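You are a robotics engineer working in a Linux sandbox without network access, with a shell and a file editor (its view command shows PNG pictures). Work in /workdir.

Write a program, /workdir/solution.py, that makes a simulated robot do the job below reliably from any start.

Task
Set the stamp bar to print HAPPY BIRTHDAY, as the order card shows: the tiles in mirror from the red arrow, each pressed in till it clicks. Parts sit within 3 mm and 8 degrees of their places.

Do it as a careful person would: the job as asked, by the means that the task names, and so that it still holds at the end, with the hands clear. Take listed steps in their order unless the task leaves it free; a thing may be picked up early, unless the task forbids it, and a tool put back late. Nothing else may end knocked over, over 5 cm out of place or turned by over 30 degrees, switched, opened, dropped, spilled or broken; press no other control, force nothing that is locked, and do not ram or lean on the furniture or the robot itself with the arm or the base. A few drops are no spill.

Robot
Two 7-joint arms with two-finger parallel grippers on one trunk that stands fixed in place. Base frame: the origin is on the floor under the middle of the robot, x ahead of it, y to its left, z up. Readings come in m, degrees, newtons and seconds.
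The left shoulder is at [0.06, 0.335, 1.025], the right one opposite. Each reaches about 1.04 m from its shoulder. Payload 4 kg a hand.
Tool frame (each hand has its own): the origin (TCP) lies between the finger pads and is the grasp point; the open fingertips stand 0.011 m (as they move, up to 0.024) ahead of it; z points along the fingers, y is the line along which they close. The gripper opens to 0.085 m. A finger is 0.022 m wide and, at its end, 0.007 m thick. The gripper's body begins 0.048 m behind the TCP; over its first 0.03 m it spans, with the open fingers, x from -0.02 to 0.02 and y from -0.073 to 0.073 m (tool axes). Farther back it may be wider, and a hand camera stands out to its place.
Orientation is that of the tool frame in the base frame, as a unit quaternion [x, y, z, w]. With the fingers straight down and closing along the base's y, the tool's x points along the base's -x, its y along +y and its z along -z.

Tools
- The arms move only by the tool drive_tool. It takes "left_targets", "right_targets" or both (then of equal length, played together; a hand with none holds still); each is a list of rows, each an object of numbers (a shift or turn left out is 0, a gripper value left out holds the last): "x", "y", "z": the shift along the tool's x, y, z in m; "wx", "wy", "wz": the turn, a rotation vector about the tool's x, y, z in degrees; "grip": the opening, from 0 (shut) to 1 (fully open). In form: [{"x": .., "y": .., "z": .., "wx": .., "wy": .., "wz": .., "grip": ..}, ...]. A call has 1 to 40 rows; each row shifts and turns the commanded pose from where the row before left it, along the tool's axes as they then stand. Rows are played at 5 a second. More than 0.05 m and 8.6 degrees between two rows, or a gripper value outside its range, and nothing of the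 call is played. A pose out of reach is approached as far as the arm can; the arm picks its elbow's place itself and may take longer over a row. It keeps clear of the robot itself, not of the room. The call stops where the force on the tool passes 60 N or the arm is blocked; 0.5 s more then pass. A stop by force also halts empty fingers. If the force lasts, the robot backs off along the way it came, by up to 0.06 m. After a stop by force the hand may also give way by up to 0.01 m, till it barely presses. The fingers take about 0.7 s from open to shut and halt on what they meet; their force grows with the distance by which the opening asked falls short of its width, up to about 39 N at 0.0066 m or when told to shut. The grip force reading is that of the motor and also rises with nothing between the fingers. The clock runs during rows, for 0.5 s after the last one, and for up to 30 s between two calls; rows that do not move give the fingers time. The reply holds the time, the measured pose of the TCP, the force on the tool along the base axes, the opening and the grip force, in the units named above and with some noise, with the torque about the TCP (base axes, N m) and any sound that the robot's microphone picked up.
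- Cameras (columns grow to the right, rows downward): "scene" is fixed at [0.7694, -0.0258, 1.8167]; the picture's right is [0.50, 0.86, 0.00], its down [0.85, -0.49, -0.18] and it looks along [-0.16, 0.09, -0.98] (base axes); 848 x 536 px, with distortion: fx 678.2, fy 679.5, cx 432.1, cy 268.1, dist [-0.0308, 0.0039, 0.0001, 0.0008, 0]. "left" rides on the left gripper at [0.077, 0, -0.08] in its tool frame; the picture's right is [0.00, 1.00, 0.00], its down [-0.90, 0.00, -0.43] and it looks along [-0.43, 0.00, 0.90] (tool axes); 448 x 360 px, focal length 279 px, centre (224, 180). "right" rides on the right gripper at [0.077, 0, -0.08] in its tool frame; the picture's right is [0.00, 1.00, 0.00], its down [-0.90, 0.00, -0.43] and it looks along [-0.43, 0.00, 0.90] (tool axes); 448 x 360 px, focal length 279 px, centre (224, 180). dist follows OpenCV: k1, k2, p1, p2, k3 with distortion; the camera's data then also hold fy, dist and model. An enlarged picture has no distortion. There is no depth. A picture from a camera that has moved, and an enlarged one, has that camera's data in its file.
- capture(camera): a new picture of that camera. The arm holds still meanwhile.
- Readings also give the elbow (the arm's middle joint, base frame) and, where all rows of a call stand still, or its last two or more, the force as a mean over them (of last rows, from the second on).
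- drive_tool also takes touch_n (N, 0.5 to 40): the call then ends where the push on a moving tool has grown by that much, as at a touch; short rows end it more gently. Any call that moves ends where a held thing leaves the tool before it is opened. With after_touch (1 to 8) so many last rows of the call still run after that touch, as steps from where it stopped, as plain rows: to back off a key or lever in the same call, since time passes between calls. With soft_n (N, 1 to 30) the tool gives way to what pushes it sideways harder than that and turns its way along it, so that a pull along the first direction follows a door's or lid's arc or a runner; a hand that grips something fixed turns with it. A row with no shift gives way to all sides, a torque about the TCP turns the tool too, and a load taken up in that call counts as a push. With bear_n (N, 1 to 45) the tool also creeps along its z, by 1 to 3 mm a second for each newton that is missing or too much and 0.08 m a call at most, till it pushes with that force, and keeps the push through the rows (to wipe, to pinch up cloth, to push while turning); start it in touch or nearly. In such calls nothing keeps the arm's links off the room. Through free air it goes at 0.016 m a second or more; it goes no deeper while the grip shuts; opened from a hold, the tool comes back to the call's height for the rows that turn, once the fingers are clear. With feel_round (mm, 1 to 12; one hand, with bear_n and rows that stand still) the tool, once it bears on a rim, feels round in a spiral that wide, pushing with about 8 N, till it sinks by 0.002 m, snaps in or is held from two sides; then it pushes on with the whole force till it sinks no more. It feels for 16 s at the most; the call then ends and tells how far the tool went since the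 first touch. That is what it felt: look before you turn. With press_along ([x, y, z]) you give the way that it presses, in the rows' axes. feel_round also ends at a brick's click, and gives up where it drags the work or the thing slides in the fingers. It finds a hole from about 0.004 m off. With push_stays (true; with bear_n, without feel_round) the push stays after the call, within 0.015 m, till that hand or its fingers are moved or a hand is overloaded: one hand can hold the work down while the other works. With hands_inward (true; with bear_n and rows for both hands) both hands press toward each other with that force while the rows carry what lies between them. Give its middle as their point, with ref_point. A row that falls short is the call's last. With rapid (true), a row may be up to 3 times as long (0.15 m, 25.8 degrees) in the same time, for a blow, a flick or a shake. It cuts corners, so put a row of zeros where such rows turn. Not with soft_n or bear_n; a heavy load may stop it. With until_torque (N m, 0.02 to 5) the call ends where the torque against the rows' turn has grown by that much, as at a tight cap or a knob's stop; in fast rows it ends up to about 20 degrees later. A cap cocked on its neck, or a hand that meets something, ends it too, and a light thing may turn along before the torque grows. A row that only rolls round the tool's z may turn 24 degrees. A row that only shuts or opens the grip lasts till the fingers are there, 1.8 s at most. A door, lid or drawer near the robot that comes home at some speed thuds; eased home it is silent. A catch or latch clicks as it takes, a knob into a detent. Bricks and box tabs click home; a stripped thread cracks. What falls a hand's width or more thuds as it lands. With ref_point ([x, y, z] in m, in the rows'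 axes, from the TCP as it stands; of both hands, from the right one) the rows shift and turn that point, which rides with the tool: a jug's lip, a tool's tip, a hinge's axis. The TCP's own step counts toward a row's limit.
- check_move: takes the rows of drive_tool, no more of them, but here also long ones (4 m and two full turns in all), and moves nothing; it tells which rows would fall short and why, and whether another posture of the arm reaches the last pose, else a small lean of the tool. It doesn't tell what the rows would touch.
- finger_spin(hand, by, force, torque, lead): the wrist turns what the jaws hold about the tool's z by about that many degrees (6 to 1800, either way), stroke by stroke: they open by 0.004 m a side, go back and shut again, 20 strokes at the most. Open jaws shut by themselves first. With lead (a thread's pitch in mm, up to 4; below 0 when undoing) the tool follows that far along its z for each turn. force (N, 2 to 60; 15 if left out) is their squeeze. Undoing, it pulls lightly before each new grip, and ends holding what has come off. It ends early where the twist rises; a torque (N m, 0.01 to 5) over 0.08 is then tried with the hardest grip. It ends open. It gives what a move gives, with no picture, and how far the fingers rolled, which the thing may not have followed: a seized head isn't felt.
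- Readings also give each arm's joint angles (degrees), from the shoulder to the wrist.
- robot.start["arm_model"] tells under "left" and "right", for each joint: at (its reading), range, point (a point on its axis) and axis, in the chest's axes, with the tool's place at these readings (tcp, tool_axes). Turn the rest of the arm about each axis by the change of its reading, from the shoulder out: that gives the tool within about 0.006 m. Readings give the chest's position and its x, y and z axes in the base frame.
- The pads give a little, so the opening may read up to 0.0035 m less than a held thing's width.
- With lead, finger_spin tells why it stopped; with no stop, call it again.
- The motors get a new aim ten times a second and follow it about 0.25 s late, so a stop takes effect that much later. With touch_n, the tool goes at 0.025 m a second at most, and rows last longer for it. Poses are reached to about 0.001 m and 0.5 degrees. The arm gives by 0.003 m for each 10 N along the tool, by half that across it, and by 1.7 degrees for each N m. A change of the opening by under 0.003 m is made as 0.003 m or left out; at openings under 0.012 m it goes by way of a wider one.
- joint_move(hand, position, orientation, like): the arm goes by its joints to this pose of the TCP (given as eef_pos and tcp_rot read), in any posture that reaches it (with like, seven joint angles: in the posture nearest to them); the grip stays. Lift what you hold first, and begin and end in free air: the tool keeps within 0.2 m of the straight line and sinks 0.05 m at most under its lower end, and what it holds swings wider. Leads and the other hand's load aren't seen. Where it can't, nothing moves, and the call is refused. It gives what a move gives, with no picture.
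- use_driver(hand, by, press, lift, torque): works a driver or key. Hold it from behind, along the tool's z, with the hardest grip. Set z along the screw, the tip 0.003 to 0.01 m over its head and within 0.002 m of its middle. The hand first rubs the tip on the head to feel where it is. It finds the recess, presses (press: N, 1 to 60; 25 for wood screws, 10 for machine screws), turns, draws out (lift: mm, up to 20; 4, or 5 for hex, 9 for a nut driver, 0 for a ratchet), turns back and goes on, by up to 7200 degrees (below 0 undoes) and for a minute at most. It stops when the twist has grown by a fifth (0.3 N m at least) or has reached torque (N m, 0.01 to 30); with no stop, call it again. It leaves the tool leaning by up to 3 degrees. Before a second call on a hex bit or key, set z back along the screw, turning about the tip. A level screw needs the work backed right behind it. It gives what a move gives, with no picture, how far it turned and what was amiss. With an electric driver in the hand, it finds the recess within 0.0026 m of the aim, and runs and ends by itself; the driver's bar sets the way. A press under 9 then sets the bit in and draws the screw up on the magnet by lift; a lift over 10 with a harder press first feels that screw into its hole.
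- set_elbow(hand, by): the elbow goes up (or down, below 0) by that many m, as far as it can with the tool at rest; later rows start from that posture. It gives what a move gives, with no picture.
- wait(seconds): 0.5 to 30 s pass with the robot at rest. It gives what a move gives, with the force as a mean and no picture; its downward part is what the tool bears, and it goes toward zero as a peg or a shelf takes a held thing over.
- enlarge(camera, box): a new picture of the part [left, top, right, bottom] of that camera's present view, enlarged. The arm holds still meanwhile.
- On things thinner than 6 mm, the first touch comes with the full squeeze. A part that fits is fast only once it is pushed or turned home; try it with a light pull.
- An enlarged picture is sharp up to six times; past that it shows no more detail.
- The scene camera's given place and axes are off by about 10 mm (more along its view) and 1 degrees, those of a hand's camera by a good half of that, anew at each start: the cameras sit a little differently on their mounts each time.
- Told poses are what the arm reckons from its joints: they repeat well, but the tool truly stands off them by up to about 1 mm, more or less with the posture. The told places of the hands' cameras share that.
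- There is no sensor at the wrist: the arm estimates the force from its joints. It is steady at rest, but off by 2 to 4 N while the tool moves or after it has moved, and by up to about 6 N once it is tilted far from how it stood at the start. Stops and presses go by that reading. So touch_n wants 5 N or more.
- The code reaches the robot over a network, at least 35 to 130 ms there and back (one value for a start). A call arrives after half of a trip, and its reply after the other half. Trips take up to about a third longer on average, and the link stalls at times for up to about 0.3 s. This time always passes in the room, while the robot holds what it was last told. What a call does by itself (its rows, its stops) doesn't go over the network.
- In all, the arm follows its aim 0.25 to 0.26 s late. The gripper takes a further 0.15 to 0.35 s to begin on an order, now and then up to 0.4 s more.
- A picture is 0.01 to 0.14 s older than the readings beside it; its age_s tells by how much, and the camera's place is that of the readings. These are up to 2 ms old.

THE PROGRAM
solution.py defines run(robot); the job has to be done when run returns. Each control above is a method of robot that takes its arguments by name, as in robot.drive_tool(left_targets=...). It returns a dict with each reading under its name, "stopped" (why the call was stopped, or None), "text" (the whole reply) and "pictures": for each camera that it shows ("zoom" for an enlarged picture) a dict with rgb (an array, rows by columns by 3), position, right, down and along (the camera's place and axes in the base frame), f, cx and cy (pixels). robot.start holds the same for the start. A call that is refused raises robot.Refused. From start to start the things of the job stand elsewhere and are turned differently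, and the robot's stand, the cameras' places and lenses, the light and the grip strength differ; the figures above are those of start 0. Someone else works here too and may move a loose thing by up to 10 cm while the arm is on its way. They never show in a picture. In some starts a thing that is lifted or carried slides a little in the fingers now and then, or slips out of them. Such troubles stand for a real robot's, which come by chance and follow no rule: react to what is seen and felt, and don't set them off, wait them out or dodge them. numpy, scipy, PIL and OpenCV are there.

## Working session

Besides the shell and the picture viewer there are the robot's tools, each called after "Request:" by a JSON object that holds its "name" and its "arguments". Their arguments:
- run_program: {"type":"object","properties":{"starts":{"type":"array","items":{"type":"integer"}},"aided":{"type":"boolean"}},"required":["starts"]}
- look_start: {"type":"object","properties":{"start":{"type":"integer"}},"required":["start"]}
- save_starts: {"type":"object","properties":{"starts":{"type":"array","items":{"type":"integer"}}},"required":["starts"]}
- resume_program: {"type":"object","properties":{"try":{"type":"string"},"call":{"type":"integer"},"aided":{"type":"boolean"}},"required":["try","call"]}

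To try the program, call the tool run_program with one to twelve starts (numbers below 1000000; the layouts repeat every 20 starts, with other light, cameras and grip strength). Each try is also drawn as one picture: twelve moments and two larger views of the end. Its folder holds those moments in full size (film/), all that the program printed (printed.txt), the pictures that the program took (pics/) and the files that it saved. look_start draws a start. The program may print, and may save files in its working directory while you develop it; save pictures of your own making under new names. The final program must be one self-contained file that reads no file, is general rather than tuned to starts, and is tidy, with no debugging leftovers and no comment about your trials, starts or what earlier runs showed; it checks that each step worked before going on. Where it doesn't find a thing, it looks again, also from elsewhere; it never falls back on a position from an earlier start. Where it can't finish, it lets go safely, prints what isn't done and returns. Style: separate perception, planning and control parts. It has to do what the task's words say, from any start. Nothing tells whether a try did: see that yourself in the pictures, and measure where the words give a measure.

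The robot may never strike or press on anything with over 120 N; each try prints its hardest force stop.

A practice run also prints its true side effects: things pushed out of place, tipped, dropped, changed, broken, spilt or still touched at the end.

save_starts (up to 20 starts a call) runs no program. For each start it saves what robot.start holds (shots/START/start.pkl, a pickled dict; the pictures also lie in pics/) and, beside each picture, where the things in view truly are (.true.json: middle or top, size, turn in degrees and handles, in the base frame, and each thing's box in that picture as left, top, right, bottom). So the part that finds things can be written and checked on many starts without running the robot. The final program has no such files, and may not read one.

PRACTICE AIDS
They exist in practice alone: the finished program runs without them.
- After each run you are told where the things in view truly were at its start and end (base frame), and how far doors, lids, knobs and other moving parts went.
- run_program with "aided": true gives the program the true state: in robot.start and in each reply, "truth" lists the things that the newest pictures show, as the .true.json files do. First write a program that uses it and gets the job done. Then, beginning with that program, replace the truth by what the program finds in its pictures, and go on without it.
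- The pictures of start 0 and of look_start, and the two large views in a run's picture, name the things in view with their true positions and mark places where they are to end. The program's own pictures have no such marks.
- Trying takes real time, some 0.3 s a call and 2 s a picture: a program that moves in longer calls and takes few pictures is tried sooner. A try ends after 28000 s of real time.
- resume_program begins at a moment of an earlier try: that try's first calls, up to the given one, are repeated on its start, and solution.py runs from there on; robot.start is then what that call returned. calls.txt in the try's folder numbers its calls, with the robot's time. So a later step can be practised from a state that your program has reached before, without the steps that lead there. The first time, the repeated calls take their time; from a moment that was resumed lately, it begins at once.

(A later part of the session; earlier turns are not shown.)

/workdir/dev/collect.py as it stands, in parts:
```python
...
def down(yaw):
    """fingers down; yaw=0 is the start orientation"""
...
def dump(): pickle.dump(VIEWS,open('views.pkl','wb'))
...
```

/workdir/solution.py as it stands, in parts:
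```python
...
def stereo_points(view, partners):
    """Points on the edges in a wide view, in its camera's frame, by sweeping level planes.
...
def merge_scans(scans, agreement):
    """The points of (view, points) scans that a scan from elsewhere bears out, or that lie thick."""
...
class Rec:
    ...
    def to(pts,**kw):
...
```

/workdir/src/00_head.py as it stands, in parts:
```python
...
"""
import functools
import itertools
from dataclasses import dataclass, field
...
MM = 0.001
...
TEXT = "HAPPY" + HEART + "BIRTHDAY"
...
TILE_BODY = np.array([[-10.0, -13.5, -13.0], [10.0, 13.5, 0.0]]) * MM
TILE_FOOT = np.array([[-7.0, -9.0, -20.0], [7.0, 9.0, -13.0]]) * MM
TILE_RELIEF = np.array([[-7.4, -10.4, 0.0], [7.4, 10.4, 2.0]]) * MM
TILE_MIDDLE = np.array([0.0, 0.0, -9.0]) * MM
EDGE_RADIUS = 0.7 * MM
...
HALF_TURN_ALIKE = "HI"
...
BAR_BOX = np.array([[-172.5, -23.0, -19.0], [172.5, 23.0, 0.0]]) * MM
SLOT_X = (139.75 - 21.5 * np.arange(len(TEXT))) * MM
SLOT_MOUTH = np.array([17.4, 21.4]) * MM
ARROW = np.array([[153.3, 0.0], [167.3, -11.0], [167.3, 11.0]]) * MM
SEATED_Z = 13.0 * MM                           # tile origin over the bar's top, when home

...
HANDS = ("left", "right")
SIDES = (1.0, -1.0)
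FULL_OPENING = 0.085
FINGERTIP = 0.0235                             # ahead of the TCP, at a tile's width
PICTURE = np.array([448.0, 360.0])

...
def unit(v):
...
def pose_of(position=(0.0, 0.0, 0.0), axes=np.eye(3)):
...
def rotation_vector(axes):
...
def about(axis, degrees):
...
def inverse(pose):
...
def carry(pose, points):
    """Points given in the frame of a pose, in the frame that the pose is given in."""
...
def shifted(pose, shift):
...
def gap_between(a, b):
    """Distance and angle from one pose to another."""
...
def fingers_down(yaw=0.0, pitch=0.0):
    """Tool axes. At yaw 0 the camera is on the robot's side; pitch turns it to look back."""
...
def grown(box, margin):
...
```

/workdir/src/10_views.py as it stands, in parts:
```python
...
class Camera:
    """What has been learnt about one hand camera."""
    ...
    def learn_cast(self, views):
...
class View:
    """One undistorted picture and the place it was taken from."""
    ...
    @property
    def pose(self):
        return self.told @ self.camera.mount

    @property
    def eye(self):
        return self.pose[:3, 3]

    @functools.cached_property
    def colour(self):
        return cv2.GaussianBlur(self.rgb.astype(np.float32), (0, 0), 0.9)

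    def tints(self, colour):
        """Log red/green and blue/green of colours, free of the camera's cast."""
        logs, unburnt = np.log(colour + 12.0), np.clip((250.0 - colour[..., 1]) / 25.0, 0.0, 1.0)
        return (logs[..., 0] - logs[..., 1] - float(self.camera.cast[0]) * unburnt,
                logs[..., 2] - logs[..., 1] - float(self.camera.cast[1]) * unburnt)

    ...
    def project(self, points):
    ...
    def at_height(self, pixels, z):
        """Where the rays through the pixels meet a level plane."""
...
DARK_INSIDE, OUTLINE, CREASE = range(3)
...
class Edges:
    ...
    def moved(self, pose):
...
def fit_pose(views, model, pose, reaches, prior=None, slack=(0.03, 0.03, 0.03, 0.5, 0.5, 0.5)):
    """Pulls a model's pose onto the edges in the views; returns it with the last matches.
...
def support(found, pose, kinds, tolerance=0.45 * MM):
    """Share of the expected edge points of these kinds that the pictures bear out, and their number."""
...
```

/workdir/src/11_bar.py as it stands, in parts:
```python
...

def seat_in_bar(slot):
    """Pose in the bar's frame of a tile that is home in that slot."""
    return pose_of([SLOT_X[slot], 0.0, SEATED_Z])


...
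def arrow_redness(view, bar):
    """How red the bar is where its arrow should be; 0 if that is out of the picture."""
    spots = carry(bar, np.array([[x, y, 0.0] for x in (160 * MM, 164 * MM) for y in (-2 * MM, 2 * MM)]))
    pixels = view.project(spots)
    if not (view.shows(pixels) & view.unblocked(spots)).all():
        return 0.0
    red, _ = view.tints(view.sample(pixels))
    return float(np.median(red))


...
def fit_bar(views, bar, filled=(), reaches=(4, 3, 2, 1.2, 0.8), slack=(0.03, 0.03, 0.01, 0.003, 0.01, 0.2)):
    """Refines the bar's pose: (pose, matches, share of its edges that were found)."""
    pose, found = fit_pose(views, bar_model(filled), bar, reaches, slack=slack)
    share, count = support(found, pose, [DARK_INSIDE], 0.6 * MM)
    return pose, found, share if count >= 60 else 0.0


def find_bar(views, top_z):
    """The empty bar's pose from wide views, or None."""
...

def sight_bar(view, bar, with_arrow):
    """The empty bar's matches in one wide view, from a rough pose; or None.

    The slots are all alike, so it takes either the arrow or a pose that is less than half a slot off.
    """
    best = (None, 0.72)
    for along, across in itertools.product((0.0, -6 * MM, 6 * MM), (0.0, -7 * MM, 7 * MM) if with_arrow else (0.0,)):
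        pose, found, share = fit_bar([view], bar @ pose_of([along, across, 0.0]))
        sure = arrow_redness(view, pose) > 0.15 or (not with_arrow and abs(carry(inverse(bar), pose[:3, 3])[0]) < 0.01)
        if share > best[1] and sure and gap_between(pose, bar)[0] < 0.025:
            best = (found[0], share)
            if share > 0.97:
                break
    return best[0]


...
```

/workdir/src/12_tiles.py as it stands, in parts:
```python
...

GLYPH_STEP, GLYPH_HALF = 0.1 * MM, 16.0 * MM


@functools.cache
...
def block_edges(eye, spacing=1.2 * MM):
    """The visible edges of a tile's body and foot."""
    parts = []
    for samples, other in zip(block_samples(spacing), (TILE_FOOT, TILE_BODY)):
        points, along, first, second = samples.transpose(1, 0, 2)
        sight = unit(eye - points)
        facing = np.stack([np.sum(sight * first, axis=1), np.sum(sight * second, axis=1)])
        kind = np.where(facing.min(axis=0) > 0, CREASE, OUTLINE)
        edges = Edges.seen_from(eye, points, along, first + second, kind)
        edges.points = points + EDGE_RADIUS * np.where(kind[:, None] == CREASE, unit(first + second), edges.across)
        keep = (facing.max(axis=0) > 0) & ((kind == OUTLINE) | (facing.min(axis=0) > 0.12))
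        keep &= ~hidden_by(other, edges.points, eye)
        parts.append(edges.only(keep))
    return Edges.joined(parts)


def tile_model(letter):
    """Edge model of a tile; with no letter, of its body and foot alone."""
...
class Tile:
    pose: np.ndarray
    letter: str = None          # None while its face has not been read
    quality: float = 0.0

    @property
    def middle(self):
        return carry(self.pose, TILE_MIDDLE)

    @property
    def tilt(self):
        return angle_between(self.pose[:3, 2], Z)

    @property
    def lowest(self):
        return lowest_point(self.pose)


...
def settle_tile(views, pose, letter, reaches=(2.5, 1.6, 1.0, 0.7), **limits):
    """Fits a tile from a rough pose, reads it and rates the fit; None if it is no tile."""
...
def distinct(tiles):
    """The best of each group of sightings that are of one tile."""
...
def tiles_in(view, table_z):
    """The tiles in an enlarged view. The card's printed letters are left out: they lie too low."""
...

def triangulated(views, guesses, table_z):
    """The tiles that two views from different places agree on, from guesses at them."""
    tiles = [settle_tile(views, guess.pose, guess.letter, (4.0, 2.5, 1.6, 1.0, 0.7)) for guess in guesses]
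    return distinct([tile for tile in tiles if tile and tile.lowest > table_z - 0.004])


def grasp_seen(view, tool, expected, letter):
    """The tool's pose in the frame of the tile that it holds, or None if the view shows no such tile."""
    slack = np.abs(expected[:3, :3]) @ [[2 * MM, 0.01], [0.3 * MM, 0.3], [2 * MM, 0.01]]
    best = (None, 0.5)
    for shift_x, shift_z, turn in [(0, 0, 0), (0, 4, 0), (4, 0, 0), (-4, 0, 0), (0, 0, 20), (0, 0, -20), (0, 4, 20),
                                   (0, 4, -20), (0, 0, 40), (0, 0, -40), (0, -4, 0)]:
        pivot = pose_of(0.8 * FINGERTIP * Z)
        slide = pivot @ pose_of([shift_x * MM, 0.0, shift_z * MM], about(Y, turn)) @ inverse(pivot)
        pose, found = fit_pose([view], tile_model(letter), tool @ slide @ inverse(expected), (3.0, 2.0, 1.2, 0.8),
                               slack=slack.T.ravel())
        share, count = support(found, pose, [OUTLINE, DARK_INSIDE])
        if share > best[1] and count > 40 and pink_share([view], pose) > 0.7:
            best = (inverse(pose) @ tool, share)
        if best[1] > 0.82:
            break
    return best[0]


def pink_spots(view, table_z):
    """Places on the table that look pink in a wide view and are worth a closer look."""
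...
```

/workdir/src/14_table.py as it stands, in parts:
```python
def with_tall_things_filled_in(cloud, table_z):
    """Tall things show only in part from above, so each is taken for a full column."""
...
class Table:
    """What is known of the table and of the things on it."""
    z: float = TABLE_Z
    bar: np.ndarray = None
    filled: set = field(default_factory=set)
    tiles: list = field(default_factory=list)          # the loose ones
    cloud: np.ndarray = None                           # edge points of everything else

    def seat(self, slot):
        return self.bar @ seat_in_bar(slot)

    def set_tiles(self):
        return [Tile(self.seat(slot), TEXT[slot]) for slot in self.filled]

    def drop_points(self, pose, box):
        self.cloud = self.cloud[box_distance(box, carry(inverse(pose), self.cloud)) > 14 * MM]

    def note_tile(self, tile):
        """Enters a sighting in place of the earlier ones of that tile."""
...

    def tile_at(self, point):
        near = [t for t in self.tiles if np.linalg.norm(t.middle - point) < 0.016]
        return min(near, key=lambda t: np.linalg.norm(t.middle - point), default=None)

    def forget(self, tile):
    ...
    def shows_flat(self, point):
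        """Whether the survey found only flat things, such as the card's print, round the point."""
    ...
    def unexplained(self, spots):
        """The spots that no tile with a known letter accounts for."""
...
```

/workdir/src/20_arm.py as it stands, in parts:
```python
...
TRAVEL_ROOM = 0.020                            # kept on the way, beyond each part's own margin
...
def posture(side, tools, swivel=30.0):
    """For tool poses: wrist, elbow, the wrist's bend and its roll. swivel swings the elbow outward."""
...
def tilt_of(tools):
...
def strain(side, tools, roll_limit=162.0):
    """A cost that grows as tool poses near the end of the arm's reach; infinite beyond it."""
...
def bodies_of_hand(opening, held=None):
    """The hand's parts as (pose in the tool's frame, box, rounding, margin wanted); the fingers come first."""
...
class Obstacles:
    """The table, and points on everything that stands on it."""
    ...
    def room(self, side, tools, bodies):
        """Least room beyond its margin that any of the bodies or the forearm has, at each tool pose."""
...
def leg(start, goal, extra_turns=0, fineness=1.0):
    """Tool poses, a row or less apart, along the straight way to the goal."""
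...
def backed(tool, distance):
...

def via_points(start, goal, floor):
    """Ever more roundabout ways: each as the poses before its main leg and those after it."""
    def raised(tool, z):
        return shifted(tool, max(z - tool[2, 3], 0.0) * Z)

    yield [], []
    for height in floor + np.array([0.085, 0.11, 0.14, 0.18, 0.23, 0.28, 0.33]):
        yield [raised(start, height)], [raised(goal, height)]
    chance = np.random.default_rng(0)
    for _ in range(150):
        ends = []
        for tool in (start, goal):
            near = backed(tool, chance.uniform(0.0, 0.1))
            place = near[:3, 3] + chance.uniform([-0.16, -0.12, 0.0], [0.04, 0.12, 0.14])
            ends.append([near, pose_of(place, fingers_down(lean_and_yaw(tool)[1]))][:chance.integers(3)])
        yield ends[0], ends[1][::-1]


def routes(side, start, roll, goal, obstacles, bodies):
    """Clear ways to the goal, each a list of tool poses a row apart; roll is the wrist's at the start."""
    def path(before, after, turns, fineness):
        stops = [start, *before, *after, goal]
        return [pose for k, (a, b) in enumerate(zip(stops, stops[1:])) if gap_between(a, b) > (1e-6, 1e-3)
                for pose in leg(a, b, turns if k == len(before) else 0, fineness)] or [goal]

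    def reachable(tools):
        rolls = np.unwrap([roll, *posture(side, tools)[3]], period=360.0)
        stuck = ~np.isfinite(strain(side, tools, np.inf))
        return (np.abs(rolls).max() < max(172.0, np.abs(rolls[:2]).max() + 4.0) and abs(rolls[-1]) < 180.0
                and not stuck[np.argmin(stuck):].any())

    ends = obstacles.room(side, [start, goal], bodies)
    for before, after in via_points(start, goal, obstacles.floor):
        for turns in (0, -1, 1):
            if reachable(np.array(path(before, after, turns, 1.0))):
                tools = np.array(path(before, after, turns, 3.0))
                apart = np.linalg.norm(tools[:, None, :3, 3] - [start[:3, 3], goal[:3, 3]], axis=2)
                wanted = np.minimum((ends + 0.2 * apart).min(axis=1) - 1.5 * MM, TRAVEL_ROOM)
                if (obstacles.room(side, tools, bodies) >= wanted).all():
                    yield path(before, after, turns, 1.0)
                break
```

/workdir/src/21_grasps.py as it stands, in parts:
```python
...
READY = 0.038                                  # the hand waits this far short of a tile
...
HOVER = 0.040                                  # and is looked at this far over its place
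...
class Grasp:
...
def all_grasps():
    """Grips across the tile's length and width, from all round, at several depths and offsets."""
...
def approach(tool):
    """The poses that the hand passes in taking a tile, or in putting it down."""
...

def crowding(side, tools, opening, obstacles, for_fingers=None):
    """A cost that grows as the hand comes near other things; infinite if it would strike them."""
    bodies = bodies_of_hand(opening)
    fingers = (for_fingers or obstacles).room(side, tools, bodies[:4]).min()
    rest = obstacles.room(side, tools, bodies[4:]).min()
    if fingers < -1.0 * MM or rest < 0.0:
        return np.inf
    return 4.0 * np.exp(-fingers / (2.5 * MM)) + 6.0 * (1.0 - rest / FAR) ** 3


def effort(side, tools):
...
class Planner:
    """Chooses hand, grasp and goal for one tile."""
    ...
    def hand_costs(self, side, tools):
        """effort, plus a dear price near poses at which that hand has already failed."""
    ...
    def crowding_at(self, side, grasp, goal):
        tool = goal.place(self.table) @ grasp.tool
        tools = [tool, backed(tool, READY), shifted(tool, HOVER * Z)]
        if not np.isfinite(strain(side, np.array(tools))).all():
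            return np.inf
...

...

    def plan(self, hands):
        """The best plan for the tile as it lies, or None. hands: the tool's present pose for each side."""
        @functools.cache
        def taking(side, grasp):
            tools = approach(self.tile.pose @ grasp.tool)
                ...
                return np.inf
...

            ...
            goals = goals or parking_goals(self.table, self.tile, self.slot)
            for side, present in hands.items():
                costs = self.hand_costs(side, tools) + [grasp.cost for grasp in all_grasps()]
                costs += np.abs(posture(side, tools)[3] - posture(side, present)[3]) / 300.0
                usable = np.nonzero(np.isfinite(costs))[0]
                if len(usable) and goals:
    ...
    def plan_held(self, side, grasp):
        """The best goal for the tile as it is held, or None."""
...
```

```bash
cd /workdir; python - <<'E'
def sub(f,old,new,n=1):
    s=open(f).read(); assert s.count(old)>=1,(f,old); open(f,'w').write(s.replace(old,new) if n==0 else s.replace(old,new,n))
sub('src/00_head.py','import functools\n','import copy\nimport functools\n')
sub('src/00_head.py','ARROW = np.array([[153.3, 0.0], [167.3, -11.0], [167.3, 11.0]]) * MM\n','ARROW_SPOTS = np.array([[x, y, 0.0] for x in (160.0, 164.0) for y in (-2.0, 2.0)]) * MM\n')
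sub('src/00_head.py','PICTURE = np','LENS_PLACE = np.array([0.077, 0.0, -0.08])     # of a hand\'s camera, in the tool\'s frame\nPICTURE = np')
sub('src/10_views.py','np.clip((250.0 - colour[..., 1]) / 25.0, 0.0, 1.0)','np.clip((255.0 - colour[..., 1]) / 55.0, 0.0, 1.0)')
sub('src/10_views.py','''    @functools.cached_property
    def colour''','''    def moved(self, shift):
        other = copy.copy(self)
        other.told = shifted(self.told, shift)
        return other

    def hide_tile(self, pose):
        self.blockers += [(pose, grown(box, MM)) for box in (TILE_BODY, TILE_FOOT, TILE_RELIEF)]

    @functools.cached_property
    def colour''')
sub('src/11_bar.py','''    """How red the bar is where its arrow should be; 0 if that is out of the picture."""
    spots = carry(bar, np.array([[x, y, 0.0] for x in (160 * MM, 164 * MM) for y in (-2 * MM, 2 * MM)]))
''','''    """How red the bar is where its arrow should be; 0 if that is out of the picture."""
    spots = carry(bar, ARROW_SPOTS)
''')
sub('src/11_bar.py','''def sight_bar(''','''def bar_confirmed(view, bar, filled, found):
    """Whether the view shows the arrow or set letters in their places, and not just slots, which are all alike."""
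    on_letters = found[0].points[:, 2] > MM
    misses = np.abs(found[0].misses(bar))[on_letters]
    if len(misses) >= 10:
        return np.mean(found[0].weights[on_letters] * (misses < max(0.7 * MM, found[0].pixel))) > 0.6
    return not filled and arrow_redness(view, bar) > 0.15


def bar_from_tiles(wide, close, tiles, filled, top_z):
    """The pose of a partly set bar, from tiles in a close view that may be some of its own; or None."""
    best = (None, 0.7)
    for tile, slot, turn in itertools.product(tiles, filled, (0.0, 180.0)):
        if tile.letter == TEXT[slot] and tile.tilt < 15.0 and (turn == 0.0 or tile.letter in HALF_TURN_ALIKE):
            axes = about(Z, turn + np.degrees(np.arctan2(tile.pose[1, 0], tile.pose[0, 0])))
            seat = pose_of(close.at_height(close.project(tile.pose[:3, 3]), top_z + SEATED_Z), axes)
            pose, _, _ = fit_bar([close], seat @ inverse(seat_in_bar(slot)), filled, slack=LEVEL_SLACK)
            pose, _, share = fit_bar([wide, close], pose, filled, slack=LEVEL_SLACK)
            best = max(best, (pose, share), key=lambda entry: entry[1])
    return best[0]


def sight_bar(''')
sub('src/11_bar.py','''

def seat_in_bar''','''LEVEL_SLACK = (5 * MM, 5 * MM, 0.2 * MM, 0.002, 0.002, 0.02)      # for a bar that may have slid over the table


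def seat_in_bar''')
sub('src/11_bar.py','count >= 60','count >= 30')
sub('src/12_tiles.py','''        edges.points = points + EDGE_RADIUS * np.where(kind[:, None] == CREASE, unit(first + second), edges.across)
''','''        way_out = np.where(kind[:, None] == CREASE, unit(first + second), edges.across)
        edges.points = points + (EDGE_RADIUS + GLARE) * way_out
''')
sub('src/12_tiles.py','GLYPH_STEP, GLYPH_HALF = 0.1 * MM, 16.0 * MM\n','GLYPH_STEP, GLYPH_HALF = 0.1 * MM, 16.0 * MM\nGLARE = 0.08 * MM                              # a tile looks this much larger all round\n')
sub('src/12_tiles.py','''    quality: float = 0.0

''','''    quality: float = 0.0
    checked: bool = False       # seen from two places, close up

''')
s=open('src/12_tiles.py').read()
a,b=s.index('def triangulated('),s.index('def grasp_seen(')
s=s[:a]+'''def triangulated(views, guesses, table_z):
    """The tiles that two views agree on, from guesses at them. The first view's place may be slightly off."""
    tiles = []
    for guess in guesses:
        model = tile_model(guess.letter)
        pose, _ = fit_pose(views, model, guess.pose, (4.0, 2.5, 1.6))
        first, last = (fit_pose([v], model, pose, (1.6, 1.0), slack=(0.2 * MM,) * 3 + (0.003,) * 3)[0] for v in views)
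        disagreement = np.clip(last[:3, 3] - first[:3, 3], -1.5 * MM, 1.5 * MM)
        tile = settle_tile([views[0].moved(disagreement), views[1]], last, guess.letter, (1.6, 1.0, 0.7))
        if tile and tile.lowest > table_z - 0.005:
            tile.checked = True
            tiles.append(tile)
    return distinct(tiles)


def height_in_slot(view, seat, letter):
    """How far a tile stands over its seat; None if the view does not show that letter there."""
    pose, found = fit_pose([view], tile_model(letter), seat, (2.5, 1.6, 1.0, 0.7),
                           slack=(0.03 * MM, 0.03 * MM, 0.01, 0.003, 0.003, 0.02))
    share, count = support(found, pose, [DARK_INSIDE], 0.6 * MM)
    return carry(inverse(seat), pose[:3, 3])[2] if share > 0.6 and count > 20 else None


'''+s[b:]
s=s.replace("[[2 * MM, 0.01], [0.3 * MM, 0.3], [2 * MM, 0.01]]","[[0.8 * MM, 0.002], [0.3 * MM, 0.1], [0.8 * MM, 0.002]]")
s=s.replace("(3.0, 2.0, 1.2, 0.8),\n                               slack=slack.T.ravel())","(3.0, 2.0, 1.2, 0.8, 0.8),\n                               slack=slack.T.ravel())")
open('src/12_tiles.py','w').write(s)

sub('src/14_table.py','''    cloud: np.ndarray = None                           # edge points of everything else
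''','''    cloud: np.ndarray = None                           # edge points of everything else
    phantoms: list = field(default_factory=list)       # sightings that a closer look did not bear out
''')
sub('src/14_table.py','''    def tile_at(''','''    def is_phantom(self, tile):
        return any(np.linalg.norm(tile.middle - t.middle) < 0.008 and tile.letter == t.letter for t in self.phantoms)

    def sits_in(self, tile, slot):
        """Whether the tile stands in its slot and only wants pressing."""
        distance, angle = gap_between(tile.pose, self.seat(slot))
        if TEXT[slot] in HALF_TURN_ALIKE:
            angle = min(angle, 180.0 - angle)
        return tile.letter == TEXT[slot] and distance < 3.7 * MM and angle < 8.0 and tile.tilt < 8.0

    def doubtful_tiles(self):
        """Loose tiles that may turn out to bear another letter than is known of them."""
        known = [tile.letter for tile in self.tiles + self.set_tiles()]
        return [tile for tile in self.tiles if tile.letter is None or not tile.checked and (
            tile.quality < 1.0 or known.count(tile.letter) > max(TEXT.count(tile.letter), 1))]

    def tile_at(''')

sub('src/20_arm.py','''def via_points(start, goal, floor):
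    """Ever more roundabout ways: each as the poses before its main leg and those after it."""
''','''def via_points(start, goal, floor, wary):
    """Ever more roundabout ways: each as the poses before its main leg and those after it.

    The first wary of them, the lowest, are left out for all but short moves.
    """
''')
sub('src/20_arm.py','''    yield [], []
    for height in floor + np.array([0.085, 0.11, 0.14, 0.18, 0.23, 0.28, 0.33]):
        yield [raised(start, height)], [raised(goal, height)]
''','''    heights = floor + np.array([0.085, 0.11, 0.14, 0.18, 0.23, 0.28, 0.33])
    plain = [([], [])] + [([raised(start, height)], [raised(goal, height)]) for height in heights]
    yield from plain[min(wary, 6) if gap_between(start, goal)[0] > 0.1 else 0:]
''')
sub('src/20_arm.py','def routes(side, start, roll, goal, obstacles, bodies):','def routes(side, start, roll, goal, obstacles, bodies, wary=0):')
sub('src/20_arm.py','via_points(start, goal, obstacles.floor)','via_points(start, goal, obstacles.floor, wary)')

sub('src/21_grasps.py','''    def plan(self, hands):
        """The best plan for the tile as it lies, or None. hands: the tool's present pose for each side."""
''','''    def plan(self, hands):
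        """The best plan for the tile as it lies, or None. hands: (present tool pose, cost of using it) by side."""
''')
sub('src/21_grasps.py','''            for side, present in hands.items():
                costs = self.hand_costs(side, tools) + [grasp.cost for grasp in all_grasps()]
                costs += np.abs(posture(side, tools)[3] - posture(side, present)[3]) / 300.0
''','''            for side, (present, extra) in hands.items():
                costs = self.hand_costs(side, tools) + [grasp.cost + extra for grasp in all_grasps()]
                costs += np.abs(posture(side, tools)[3] - posture(side, present)[3]) / 300.0
''')
sub('src/21_grasps.py','''def crowding(''','''def hovering(tool, over_bar):
    """Where a held tile is looked at before it goes down. Over the bar, the hand stands aside to show the slot."""
    return shifted(tool, HOVER * Z - (0.028 * unit(tool[:3, 0] * [1.0, 1.0, 0.0]) if over_bar else 0.0))


def wriggle(tool):
    """Poses that work a tile's foot through the slot's bevelled mouth, which catches on a straight push."""
    heights = [6.5, 5.5, 4.5, 3.5] + [2.5] * 9
    circling = [1.3 * about(Z, 60.0 * k)[:, 0] + height * Z for k, height in enumerate(heights)]
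    return [shifted(tool, step * MM) for step in [8.0 * Z, *circling, 2.5 * Z]]


def crowding(''')
sub('src/21_grasps.py','tools = [tool, backed(tool, READY), shifted(tool, HOVER * Z)]','tools = [tool, backed(tool, READY), hovering(tool, goal.slot is not None)]')
E
cat > src/30_control.py <<'E'
# =============================================================================
# Control: the hands
# =============================================================================

SURVEY_Z = 1.10
SETTLING_ROWS = 2                              # still rows after a move, so that the next picture is true


class Trouble(Exception):
    """A step did not go as planned; place is where things should be looked at again."""

    def __init__(self, message, place=None):
        super().__init__(message)
        self.place = place


def rows_along(start, path):
    """drive_tool's rows for a list of tool poses."""
    rows = []
    for a, b in zip([start, *path], path):
        step = inverse(a) @ b
        values = [*step[:3, 3], *np.degrees(rotation_vector(step[:3, :3]))]
        rows.append(dict(zip(("x", "y", "z", "wx", "wy", "wz"), map(float, values))))
    return rows


class Hand:
    """One arm with its gripper and camera."""

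    def __init__(self, robot, name):
        self.robot, self.name, self.side = robot, name, SIDES[HANDS.index(name)]
        self.camera = Camera()
        self.offset = np.zeros(3)              # from the pose as read to the pose as the last picture had it
        self.clicks = 0                        # heard so far
        self.note(robot.start)
        first = View(robot.start["pictures"][name], self.camera)
        self.lens, self.focal = pose_of(LENS_PLACE, self.pose[:3, :3].T @ first.told[:3, :3]), first.f

    def note(self, reply):
        def reading(key):
            return reply[f"{self.name}_{key}"]

        self.pose = pose_of(reading("eef_pos") + self.offset, Rotation.from_quat(reading("tcp_rot")).as_matrix())
        self.opening = reading("grip_width")
        self.roll = self.side * reading("joint angles")[6]
        self.clicks += any(word in str(reply.get("heard")) for word in ("snap", "click"))

    def drive(self, rows, **options):
        reply = self.robot.drive_tool(**{f"{self.name}_targets": rows}, **options)
        self.note(reply)
        return reply["stopped"]

    def follow(self, path, opening=None, **options):
        """Goes through the poses, which are a row apart; tells why it was stopped, if it was."""
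        while True:
            rows = rows_along(self.pose, path[:40])
            if opening is not None:
                rows[0]["grip"] = float(opening / FULL_OPENING)
            stopped = self.drive(rows, **options)
            if stopped or gap_between(path[:40][-1], path[-1]) < (1e-9, 1e-3):
                return stopped
            path = leg(self.pose, path[40]) + path[41:]

    def go(self, path, opening=None):
        """Like follow, where nothing should be in the way."""
        stopped = self.follow(path + path[-1:] * SETTLING_ROWS, opening)
        distance, angle = gap_between(self.pose, path[-1])
        if stopped or distance > 0.015 or angle > 5.0:
            raise Trouble(f"the {self.name} hand did not arrive ({stopped or 'out of reach'})")

    def move(self, *goals, opening=None):
        """Goes straight from goal to goal."""
        self.go([pose for a, b in zip([self.pose, *goals], goals) for pose in leg(a, b)], opening)

    def feel_toward(self, goal, force):
        """Goes slowly toward the goal; tells whether it touched something."""
        return bool(self.follow(leg(self.pose, goal), touch_n=force))

    def press(self):
        """Pushes straight down, ever harder, until something clicks; tells whether it did."""
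        heard = self.clicks
        for depth in (0.012, 0.020, 0.030):    # the arm gives, so depth makes force
            low, eased = shifted(self.pose, -depth * Z), shifted(self.pose, -1.5 * MM * Z)
            if self.follow([low, low, low, eased], touch_n=40.0) or self.clicks > heard:
                break
        return self.clicks > heard

    def can_follow(self, path):
        stride = -(-len(path) // 40)
        rows = rows_along(self.pose, path[::-stride][::-1])
        return "fall short" not in self.robot.check_move(**{f"{self.name}_targets": rows})["text"]

    def grip(self, opening):
        self.drive([{"grip": float(opening / FULL_OPENING)}])

    def let_go(self, opening):
        self.grip(opening)
        self.follow(leg(self.pose, backed(self.pose, READY)) + [backed(self.pose, READY)] * SETTLING_ROWS)

    def view(self, box=(0.0, 0.0, *PICTURE)):
        picture = self.robot.enlarge(camera=self.name, box=[float(edge) for edge in box])["pictures"]["zoom"]
        view = View(picture, self.camera)
        seen_at = view.told @ inverse(self.lens)
        self.offset = np.clip(self.offset + seen_at[:3, 3] - self.pose[:3, 3], -1.5 * MM, 1.5 * MM)
        self.pose = seen_at
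        fingers = bodies_of_hand(self.opening)[:4]
        view.blockers = [(self.pose, grown(box, rounding + 1.3 * MM)) for _, box, rounding, _ in fingers]
        return view

    def aimed_at(self, point, axes, distance):
        """The tool pose with these axes from which the camera sees the point well above the fingers."""
        sight = axes @ self.lens[:3, :3] @ unit(np.array([0.0, -0.2, 1.0]))
        return pose_of(point - distance * sight - axes @ self.lens[:3, 3], axes)

    def zoom_on(self, point, span):
        """An enlarged view that is about span high at the point."""
        local = carry(inverse(self.pose @ self.lens @ self.camera.mount), point)
        depth = max(local[2], 0.02)
        half = PICTURE / 2.0 * np.clip(span * self.focal / depth / PICTURE[1], 1.0 / 6.0, 1.0)
        middle = np.clip(PICTURE / 2.0 + self.focal * local[:2] / depth, half, PICTURE - half)
        return self.view([*(middle - half), *(middle + half)])


def rest_pose(side):
    return pose_of([0.33, 0.48 * side, SURVEY_Z], fingers_down(180.0))


class Arms:
    """Gets the hands about: both at once high over the table, else one at a time with the other at rest."""

    def __init__(self, robot, table):
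        self.robot, self.table = robot, table
        self.hands = [Hand(robot, name) for name in HANDS]
        self.busy = None
        self.wary = 0                          # grows when a way turns out not to be clear

    def move_both(self, goals, unwind=False):
        """Takes both hands straight to their goals, open; unwind brings the wrists to the middle of their range."""
        legs = []
        for hand, goal in zip(self.hands, goals):
            options = [leg(hand.pose, goal, turns) for turns in ((0, -1, 1) if unwind else (0,))]
            legs.append(min(options, key=lambda path: abs(
                np.unwrap([hand.roll, *posture(hand.side, np.array(path))[3]], period=360.0)[-1])))
        count = max(map(len, legs)) + SETTLING_ROWS
        left, right = (rows_along(hand.pose, path + path[-1:] * (count - len(path)))
                       for hand, path in zip(self.hands, legs))
        left[0]["grip"] = right[0]["grip"] = 1.0
        for k in range(0, count, 40):
            reply = self.robot.drive_tool(left_targets=left[k:k + 40], right_targets=right[k:k + 40])
            for hand in self.hands:
                hand.note(reply)
            if reply["stopped"]:
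                raise Trouble(f"the hands were stopped ({reply['stopped']})")

    def rest_both(self, unwind=False):
        self.move_both([rest_pose(side) for side in SIDES], unwind)

    def use(self, side):
        """That hand, with the other one out of its way."""
        if self.busy is not None and self.busy.side != side:
            self.rest()
        self.busy = self.hands[SIDES.index(side)]
        return self.busy

    def rest(self):
        if self.busy is not None:
            self.travel(self.busy, rest_pose(self.busy.side))
            self.busy = None

    def travel(self, hand, goal, opening=None, held=None, then=(), obstacles=None):
        """Takes the hand to the goal by a clear way. then: poses that it must be able to go on to."""
        obstacles = obstacles or Obstacles(self.table)
        bodies = held.bodies if held else bodies_of_hand(max(hand.opening, opening or 0.0))
        ways = routes(hand.side, hand.pose, hand.roll, goal, obstacles, bodies, self.wary)
        path = next((way for way in itertools.islice(ways, 5) if hand.can_follow(way + list(then))), None)
        if path is None:
            raise Trouble(f"the {hand.name} hand finds no way")
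        try:
            hand.go(path, opening)
        except Trouble:
            self.wary += held is None or hand.opening > held.width / 2.0
            raise

    def look_at(self, hand, points, yaws, distance, held=None):
        """Brings the camera to bear on whichever of the points is the easiest, at one of the yaws."""
        obstacles, bodies = Obstacles(self.table), held.bodies if held else bodies_of_hand(hand.opening)
        leans = [np.eye(3)] + [about(about(Z, way) @ X, lean) for way in range(0, 360, 45) for lean in (15, 30)]
        tools = np.array([hand.aimed_at(point, lean @ fingers_down(yaw), distance)
                          for point in points for yaw in yaws for lean in leans])
        costs = effort(hand.side, tools) + (tilt_of(tools @ hand.lens) / 40.0) ** 2
        costs += np.abs(posture(hand.side, tools)[3] - hand.roll) / 300.0
        for k in np.argsort(costs)[:40]:
            if np.isfinite(costs[k]) and obstacles.room(hand.side, tools[k], bodies)[0] > TRAVEL_ROOM:
                return self.travel(hand, tools[k], held=held, obstacles=obstacles)
        raise Trouble(f"the {hand.name} hand has no place to look from")


E
rm src/40_job.py
cat > src/40_scout.py <<'E'
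# =============================================================================
# The job: finding things
# =============================================================================

STATIONS = [(0.34, 0.40, 10), (0.34, 0.16, 10), (0.52, 0.16, 30),       # x, y and pitch of the left hand
            (0.70, 0.16, 25), (0.70, 0.40, 25), (0.52, 0.40, 30)]
SECOND_LOOKS = [([-0.06, 0.0, -0.035], 0.0), ([-0.035, 0.055, -0.035], 1.0),    # shift of the tool, and its cost
                ([-0.035, -0.055, -0.035], 1.0), ([-0.06, 0.0, -0.09], 1.5),
                ([0.0, 0.0, -0.1], 4.0), ([0.03, 0.0, -0.02], 6.0)]


class Scout:
    """Takes the cameras round, and keeps what is known of the table up to date."""

    def __init__(self, arms, table):
        self.arms, self.table = arms, table
        self.outlooks = self.all_outlooks()

    # ---- the first survey

    def survey(self):
        arms, table = self.arms, self.table
        arms.move_both([pose_of([*hand.pose[:2, 3], SURVEY_Z], hand.pose[:3, :3]) for hand in arms.hands])
        arms.rest_both(unwind=True)
        scans = []
        for shift in (0.0, 0.04, -0.02):
            scans += self.scan(shift)
            table.bar = find_bar([view for view, _ in scans if abs(view.eye[1]) < 0.3], table.z - BAR_BOX[0, 2])
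            if table.bar is not None:
                break
        else:
            raise Trouble("the stamp bar is nowhere to be seen")
        table.cloud = with_tall_things_filled_in(merge_scans(scans, 0.012), table.z)
        for k, side in enumerate(SIDES):
            self.calibrate(arms.use(side), [view for view, _ in scans[k::2]])
        arms.rest()
        table.z = table.bar[2, 3] + BAR_BOX[0, 2] - 0.5 * MM
        table.cloud = with_tall_things_filled_in(merge_scans(scans, 0.005), table.z)
        table.drop_points(table.bar, BAR_BOX)
        self.find_tiles(scans)

    def scan(self, shift):
        """Both hands pass over the table; returns their stereo scans, the left hand's and the right's in turn."""
        hands, scans = self.arms.hands, []
        for x, y, pitch in STATIONS:
            triplets = [[] for _ in hands]
            for ahead, aside in ((0.0, 0.05), (0.045 if x < 0.6 else -0.045, 0.0), (0.0, 0.0)):
                self.arms.move_both([pose_of([x + ahead + shift, side * (y + aside + shift), SURVEY_Z],
                                             fingers_down(180.0, pitch)) for side in SIDES])
                for hand, views in zip(hands, triplets):
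                    views.append(hand.view())
            scans += [(view, stereo_points(view, partners)) for *partners, view in triplets]
        for k, hand in enumerate(hands):
            hand.camera.learn_cast([view for view, _ in scans[k::2]])
        self.arms.rest_both()
        return scans

    def calibrate(self, hand, survey_views):
        """Finds how the hand's camera really sits, from views of the bar and a touch on its top."""
        bar = self.table.bar
        sightings = [sighting for view in survey_views if (sighting := sight_bar(view, bar, True))]
        if sightings:
            bar = calibrate(hand.camera, sightings, bar)
        for tried, (yaw, distance) in enumerate([(180, 0.25), (100, 0.23), (270, 0.25), (330, 0.3), (30, 0.3)]):
            if tried >= 3 and len(sightings) >= 4:
                break
            try:
                self.arms.look_at(hand, carry(bar, SLOT_X[3:11, None] * X), [hand.side * yaw], distance)
            except Trouble:
                continue
            if sighting := sight_bar(hand.view(), bar, not sightings):
                sightings.append(sighting)
                bar = calibrate(hand.camera, sightings, bar)
        if len(sightings) < 3:
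            raise Trouble(f"the {hand.name} camera does not see the bar well enough")
        self.table.bar = bar
        top = self.touch_bar(hand, sightings)
        self.table.bar = calibrate(hand.camera, sightings, bar, top)

    def touch_bar(self, hand, sightings):
        """A point of the bar's top, felt with the fingertips on its two rails. Adds a close sighting."""
        bar, width, obstacles = self.table.bar, 2.0 * TILE_BODY[1, 1], Obstacles(self.table)
        tools = [bar @ pose_of([x, 0.0, FINGERTIP], fingers_down(yaw)) for x in SLOT_X[2:-2] for yaw in (0.0, 180.0)]
        tool = min(tools, key=lambda tool: effort(hand.side, tool) + np.linalg.norm(tool[:3, 3] - bar[:3, 3])
                   + abs(posture(hand.side, tool)[3] - hand.roll) / 300.0
                   + crowding(hand.side, [backed(tool, 0.025)], width, obstacles))
        self.arms.travel(hand, backed(tool, 0.025), opening=width, then=[tool])
        sighting = sight_bar(hand.view(), bar, False)
        if not sighting:
            return None
        sightings.append(sighting)
        touched = hand.feel_toward(backed(tool, -0.02), 6.0)
        top = carry(hand.pose, FINGERTIP * Z)
        hand.move(backed(tool, READY))
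        return top if touched else None

    def find_tiles(self, scans):
        """Goes back to where the scans were taken, for a closer look at each raised pink spot."""
        hands, table, looked = self.arms.hands, self.table, np.zeros((0, 3))
        for pair in reversed(list(zip(scans[::2], scans[1::2]))):
            spots = [table.unexplained(pink_spots(view, table.z)) for view, _ in pair]
            spots = [np.reshape([spot for spot in own if not table.shows_flat(spot)], (-1, 3)) for own in spots]
            spots = [own[(np.linalg.norm(own[:, None] - looked, axis=2) < 0.03).sum(axis=1) < 2] for own in spots]
            if any(map(len, spots)):
                self.arms.move_both([view.told @ inverse(hand.lens) for hand, (view, _) in zip(hands, pair)])
                for hand, own in zip(hands, spots):
                    looked = np.vstack([looked, self.read_spots(hand, own, lambda t: table.shows_flat(t.middle))])
        self.arms.rest_both()

    # ---- looking again

    def read_spots(self, hand, spots, is_false):
        """Enlarges the spots one by one and notes the tiles at them; returns the places looked at."""
        places, left = [], self.table.unexplained(spots)
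        while len(left):
            place = left[np.linalg.norm(left - left[0], axis=1) < 0.03].mean(axis=0)
            places.append(place)
            for tile in tiles_in(hand.zoom_on(place, 0.10), self.table.z):
                known = self.table.tile_at(tile.middle)
                if (tile.quality > known.quality and not known.checked) if known else not is_false(tile):
                    self.table.note_tile(tile)
            left = self.table.unexplained(left[1:][np.linalg.norm(left[1:] - place, axis=1) > 0.025])
        return np.reshape(places, (-1, 3))

    def look_over(self, place, yaws, distance=0.3):
        """Notes the tiles round a place, as seen at one of the yaws (of the left hand; the right's in mirror)."""
        place = np.append(place[:2], self.table.z + 0.015)
        busy = self.arms.busy
        hand = self.arms.use(busy.side if busy and busy.side * place[1] > -0.1 else np.copysign(1.0, place[1]))
        self.arms.look_at(hand, [place], [hand.side * yaw for yaw in yaws], distance)
        spots = np.vstack([place, pink_spots(hand.view(), self.table.z)])
        self.read_spots(hand, spots[np.linalg.norm(spots - place, axis=1) < 0.2], self.table.is_phantom)

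    def all_outlooks(self):
        """Places all over the table with the yaws to look at them from, round after round."""
        for yaws in itertools.cycle([(0, 20, 340), (100, 80), (270, 250), (180, 200)]):
            for k, y in enumerate((0.48, 0.28, 0.09, -0.09, -0.28, -0.48)):
                for x in (0.38, 0.58, 0.78)[::(-1) ** k]:
                    yield np.array([x, y]), yaws

    def search(self, found, places, looks):
        """Looks round the places from all sides, then further afield, until found() or for so many looks."""
        nearby = [(place, yaws) for place in places for yaws in ((180, 160, 200), (0, 30, 330), (90, 110), (270, 250))]
        for place, yaws in itertools.islice(itertools.chain(nearby, self.outlooks), looks):
            try:
                self.look_over(place, yaws)
            except Trouble:
                continue
            if found():
                return True
        return False

    def examine(self, hand, tile, grasp):
        """Looks at the tile from two sides, ending ready to take it; returns it as it is now known."""
        table, obstacles = self.table, Obstacles(self.table)
        ready = backed(tile.pose @ grasp.tool, READY)
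        asides = [(ready @ pose_of(shift), cost) for shift, cost in SECOND_LOOKS]
        aside, _ = min(asides, key=lambda entry: entry[1] + strain(hand.side, entry[0])
                       + crowding(hand.side, [entry[0]], grasp.opening, obstacles))
        self.arms.travel(hand, aside, grasp.opening, obstacles=obstacles)
        first = hand.zoom_on(tile.middle, 0.095)
        guesses = tiles_in(first, table.z)
        self.arms.travel(hand, ready, then=[tile.pose @ grasp.tool], obstacles=obstacles)
        second = hand.zoom_on(tile.middle, 0.085)
        found = triangulated([first, second], guesses, table.z)
        if not any(np.linalg.norm(t.middle - tile.middle) < 0.016 for t in found):
            found = triangulated([first, second], found + [tile] + tiles_in(second, table.z), table.z)
        table.forget(tile)
        for other in found:
            table.note_tile(other)
        seen = table.tile_at(tile.middle)
        if seen is None:
            table.phantoms += [] if tile.checked or tile.quality > 1.1 else [tile]
            raise Trouble("the tile is not where it was", tile.middle)
        return seen

    def follow_bar(self, view, confirm=False):
        """Corrects the bar's pose by a close view; tells whether the bar is about where it was."""
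        table = self.table
        for along in (0.0, -5 * MM, 5 * MM):
            pose, found, share = fit_bar([view], table.bar @ pose_of(along * X), table.filled, slack=LEVEL_SLACK)
            if share > 0.72 and (not confirm or bar_confirmed(view, pose, table.filled, found)):
                table.bar = pose
                return True
        return False

    def find_bar_again(self, hand, held=None):
        """Finds the bar after it has been moved."""
        table = self.table
        for yaw in (180, 100, 270, 20):
            try:
                self.arms.look_at(hand, carry(table.bar, SLOT_X[3:8, None] * X), [hand.side * yaw], 0.33, held)
            except Trouble:
                continue
            wide = hand.view()
            if held:
                wide.hide_tile(hand.pose @ inverse(held.tool))
            bar = self.bar_by_letters(hand, wide) if table.filled else find_bar([wide], table.bar[2, 3])
            if bar is not None:
                table.bar = bar
                table.tiles = [t for t in table.tiles if not any(table.sits_in(t, slot) for slot in table.filled)]
                return
        raise Trouble("the stamp bar is not where it was")

    def bar_by_letters(self, hand, wide):
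        table = self.table
        spots, first = pink_spots(wide, table.z + 0.014), table.seat(min(table.filled))[:3, 3]
        spots = spots[np.argsort(np.linalg.norm(spots - first, axis=1))]
        for _ in range(8):
            if not len(spots):
                break
            close = hand.zoom_on(spots[0], 0.11)
            bar = bar_from_tiles(wide, close, tiles_in(close, table.z + 0.012), table.filled, table.bar[2, 3])
            if bar is not None:
                return bar
            spots = spots[np.linalg.norm(spots - spots[0], axis=1) > 0.035]
        return None

    def proofread(self):
        """For each filled slot, how far its tile stands over its seat; None where the right letter is not seen."""
        table, heights = self.table, dict.fromkeys(self.table.filled)
        for yaws in ((180, 160, 200), (90, 270), (0, 30, 330)):
            for group in np.array_split(np.arange(len(TEXT)), 2):
                slots = [slot for slot in group if slot in heights and heights[slot] is None]
                if slots:
                    heights.update(self.read_slots(slots, yaws))
        return heights

    def read_slots(self, slots, yaws):
        table, heights = self.table, {}
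        middle = np.mean([table.seat(slot)[:3, 3] for slot in slots], axis=0)
        hand = self.arms.busy or self.arms.use(np.copysign(1.0, middle[1]))
        try:
            self.arms.look_at(hand, [middle], [hand.side * yaw for yaw in yaws], 0.2)
            if not self.follow_bar(hand.view(), confirm=True):
                self.find_bar_again(hand)
                return heights
        except Trouble:
            return heights
        for some in np.array_split(slots, -(-len(slots) // 4)):
            view = hand.zoom_on(np.mean([table.seat(slot)[:3, 3] for slot in some], axis=0), 0.11)
            self.follow_bar(view)
            heights.update({int(slot): height_in_slot(view, table.seat(slot), TEXT[slot]) for slot in some})
        return heights


E
cat > src/41_setter.py <<'E'
# =============================================================================
# The job: setting the tiles
# =============================================================================

OVER_SLOT = 0.024                              # from here a tile's foot clears the tiles already set
THROUGH_MOUTH = 4.2 * MM                       # a tile that is lower than this over its seat has entered the slot
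PROUD = 1.2 * MM                               # one that is higher than this has not clicked
AIMS = np.array([0.0, -1.2, 1.2, 0.0, -2.4, 2.4]) * MM      # along the bar, for one try after another
TRIES_PER_SLOT, ROUNDS = 7, 4


class Setter:
    """Takes each tile to its slot and presses it home."""

    def __init__(self, robot):
        self.robot, self.table = robot, Table()
        self.arms = Arms(robot, self.table)
        self.scout = Scout(self.arms, self.table)
        self.tile = self.held = None           # the tile in the busy hand, and how it is held
        self.barred = []                       # (side, tool pose) where a hand has failed
        self.lost_at = []                      # places where a tile went missing and has not turned up

    # ---- the whole line

    def set_line(self):
        self.scout.survey()
        for round_ in range(ROUNDS):
            for slot in range(len(TEXT)):
                self.fill(slot, looks=0 if round_ == 0 else 40)
            self.check_line()
            if not self.missing():
                return

    def missing(self):
        return [slot for slot in range(len(TEXT)) if slot not in self.table.filled]

    def fill(self, slot, looks):
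        """Works on one slot until it is filled or there is nothing more to try; looks limits a search."""
        for _ in range(TRIES_PER_SLOT):
            try:
                if slot in self.table.filled or not self.advance(slot, looks):
                    return
            except (Trouble, self.robot.Refused) as trouble:
                print(f"slot {slot + 1} ({TEXT[slot]}): {trouble}")
                self.recover(getattr(trouble, "place", None))

    def check_line(self):
        """Reads the set line over; a slot whose tile is missing or stands proud is to be done again."""
        for slot, height in self.scout.proofread().items():
            if height is None or height > PROUD:
                print(f"slot {slot + 1} ({TEXT[slot]}) does not look right")
                self.table.filled.discard(slot)
                self.table.note_tile(Tile(self.table.seat(slot), TEXT[slot], 1.2))

    def advance(self, slot, looks):
        """Brings a tile for the slot one step on; False if there is none to go for."""
        table, letter = self.table, TEXT[slot]

        def candidates():
            return [tile for tile in table.tiles if tile.letter == letter] or table.doubtful_tiles()

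        if not candidates() and not self.scout.search(candidates, self.lost_at[::-1], looks + 4 * len(self.lost_at)):
            return False
        plans = [(plan, tile) for tile in candidates() if (plan := self.plan(tile, slot))]
        if not plans:
            return False
        plan, tile = min(plans, key=lambda entry: entry[0].cost - 100.0 * table.sits_in(entry[1], slot))
        with self.barring(plan.side, tile.pose @ plan.grasp.tool):
            tile = self.scout.examine(self.arms.use(plan.side), tile, plan.grasp)
        if table.sits_in(tile, slot):
            self.press_home(self.arms.busy, tile, slot)
        elif tile.letter in (letter, None) and (plan := self.plan(tile, slot, stay=1.5)):
            with self.barring(plan.side, tile.pose @ plan.grasp.tool):
                self.pick_up(self.arms.use(plan.side), tile, plan.grasp)
            self.deliver(self.arms.busy, plan.goal, slot if tile.letter else None)
        return True

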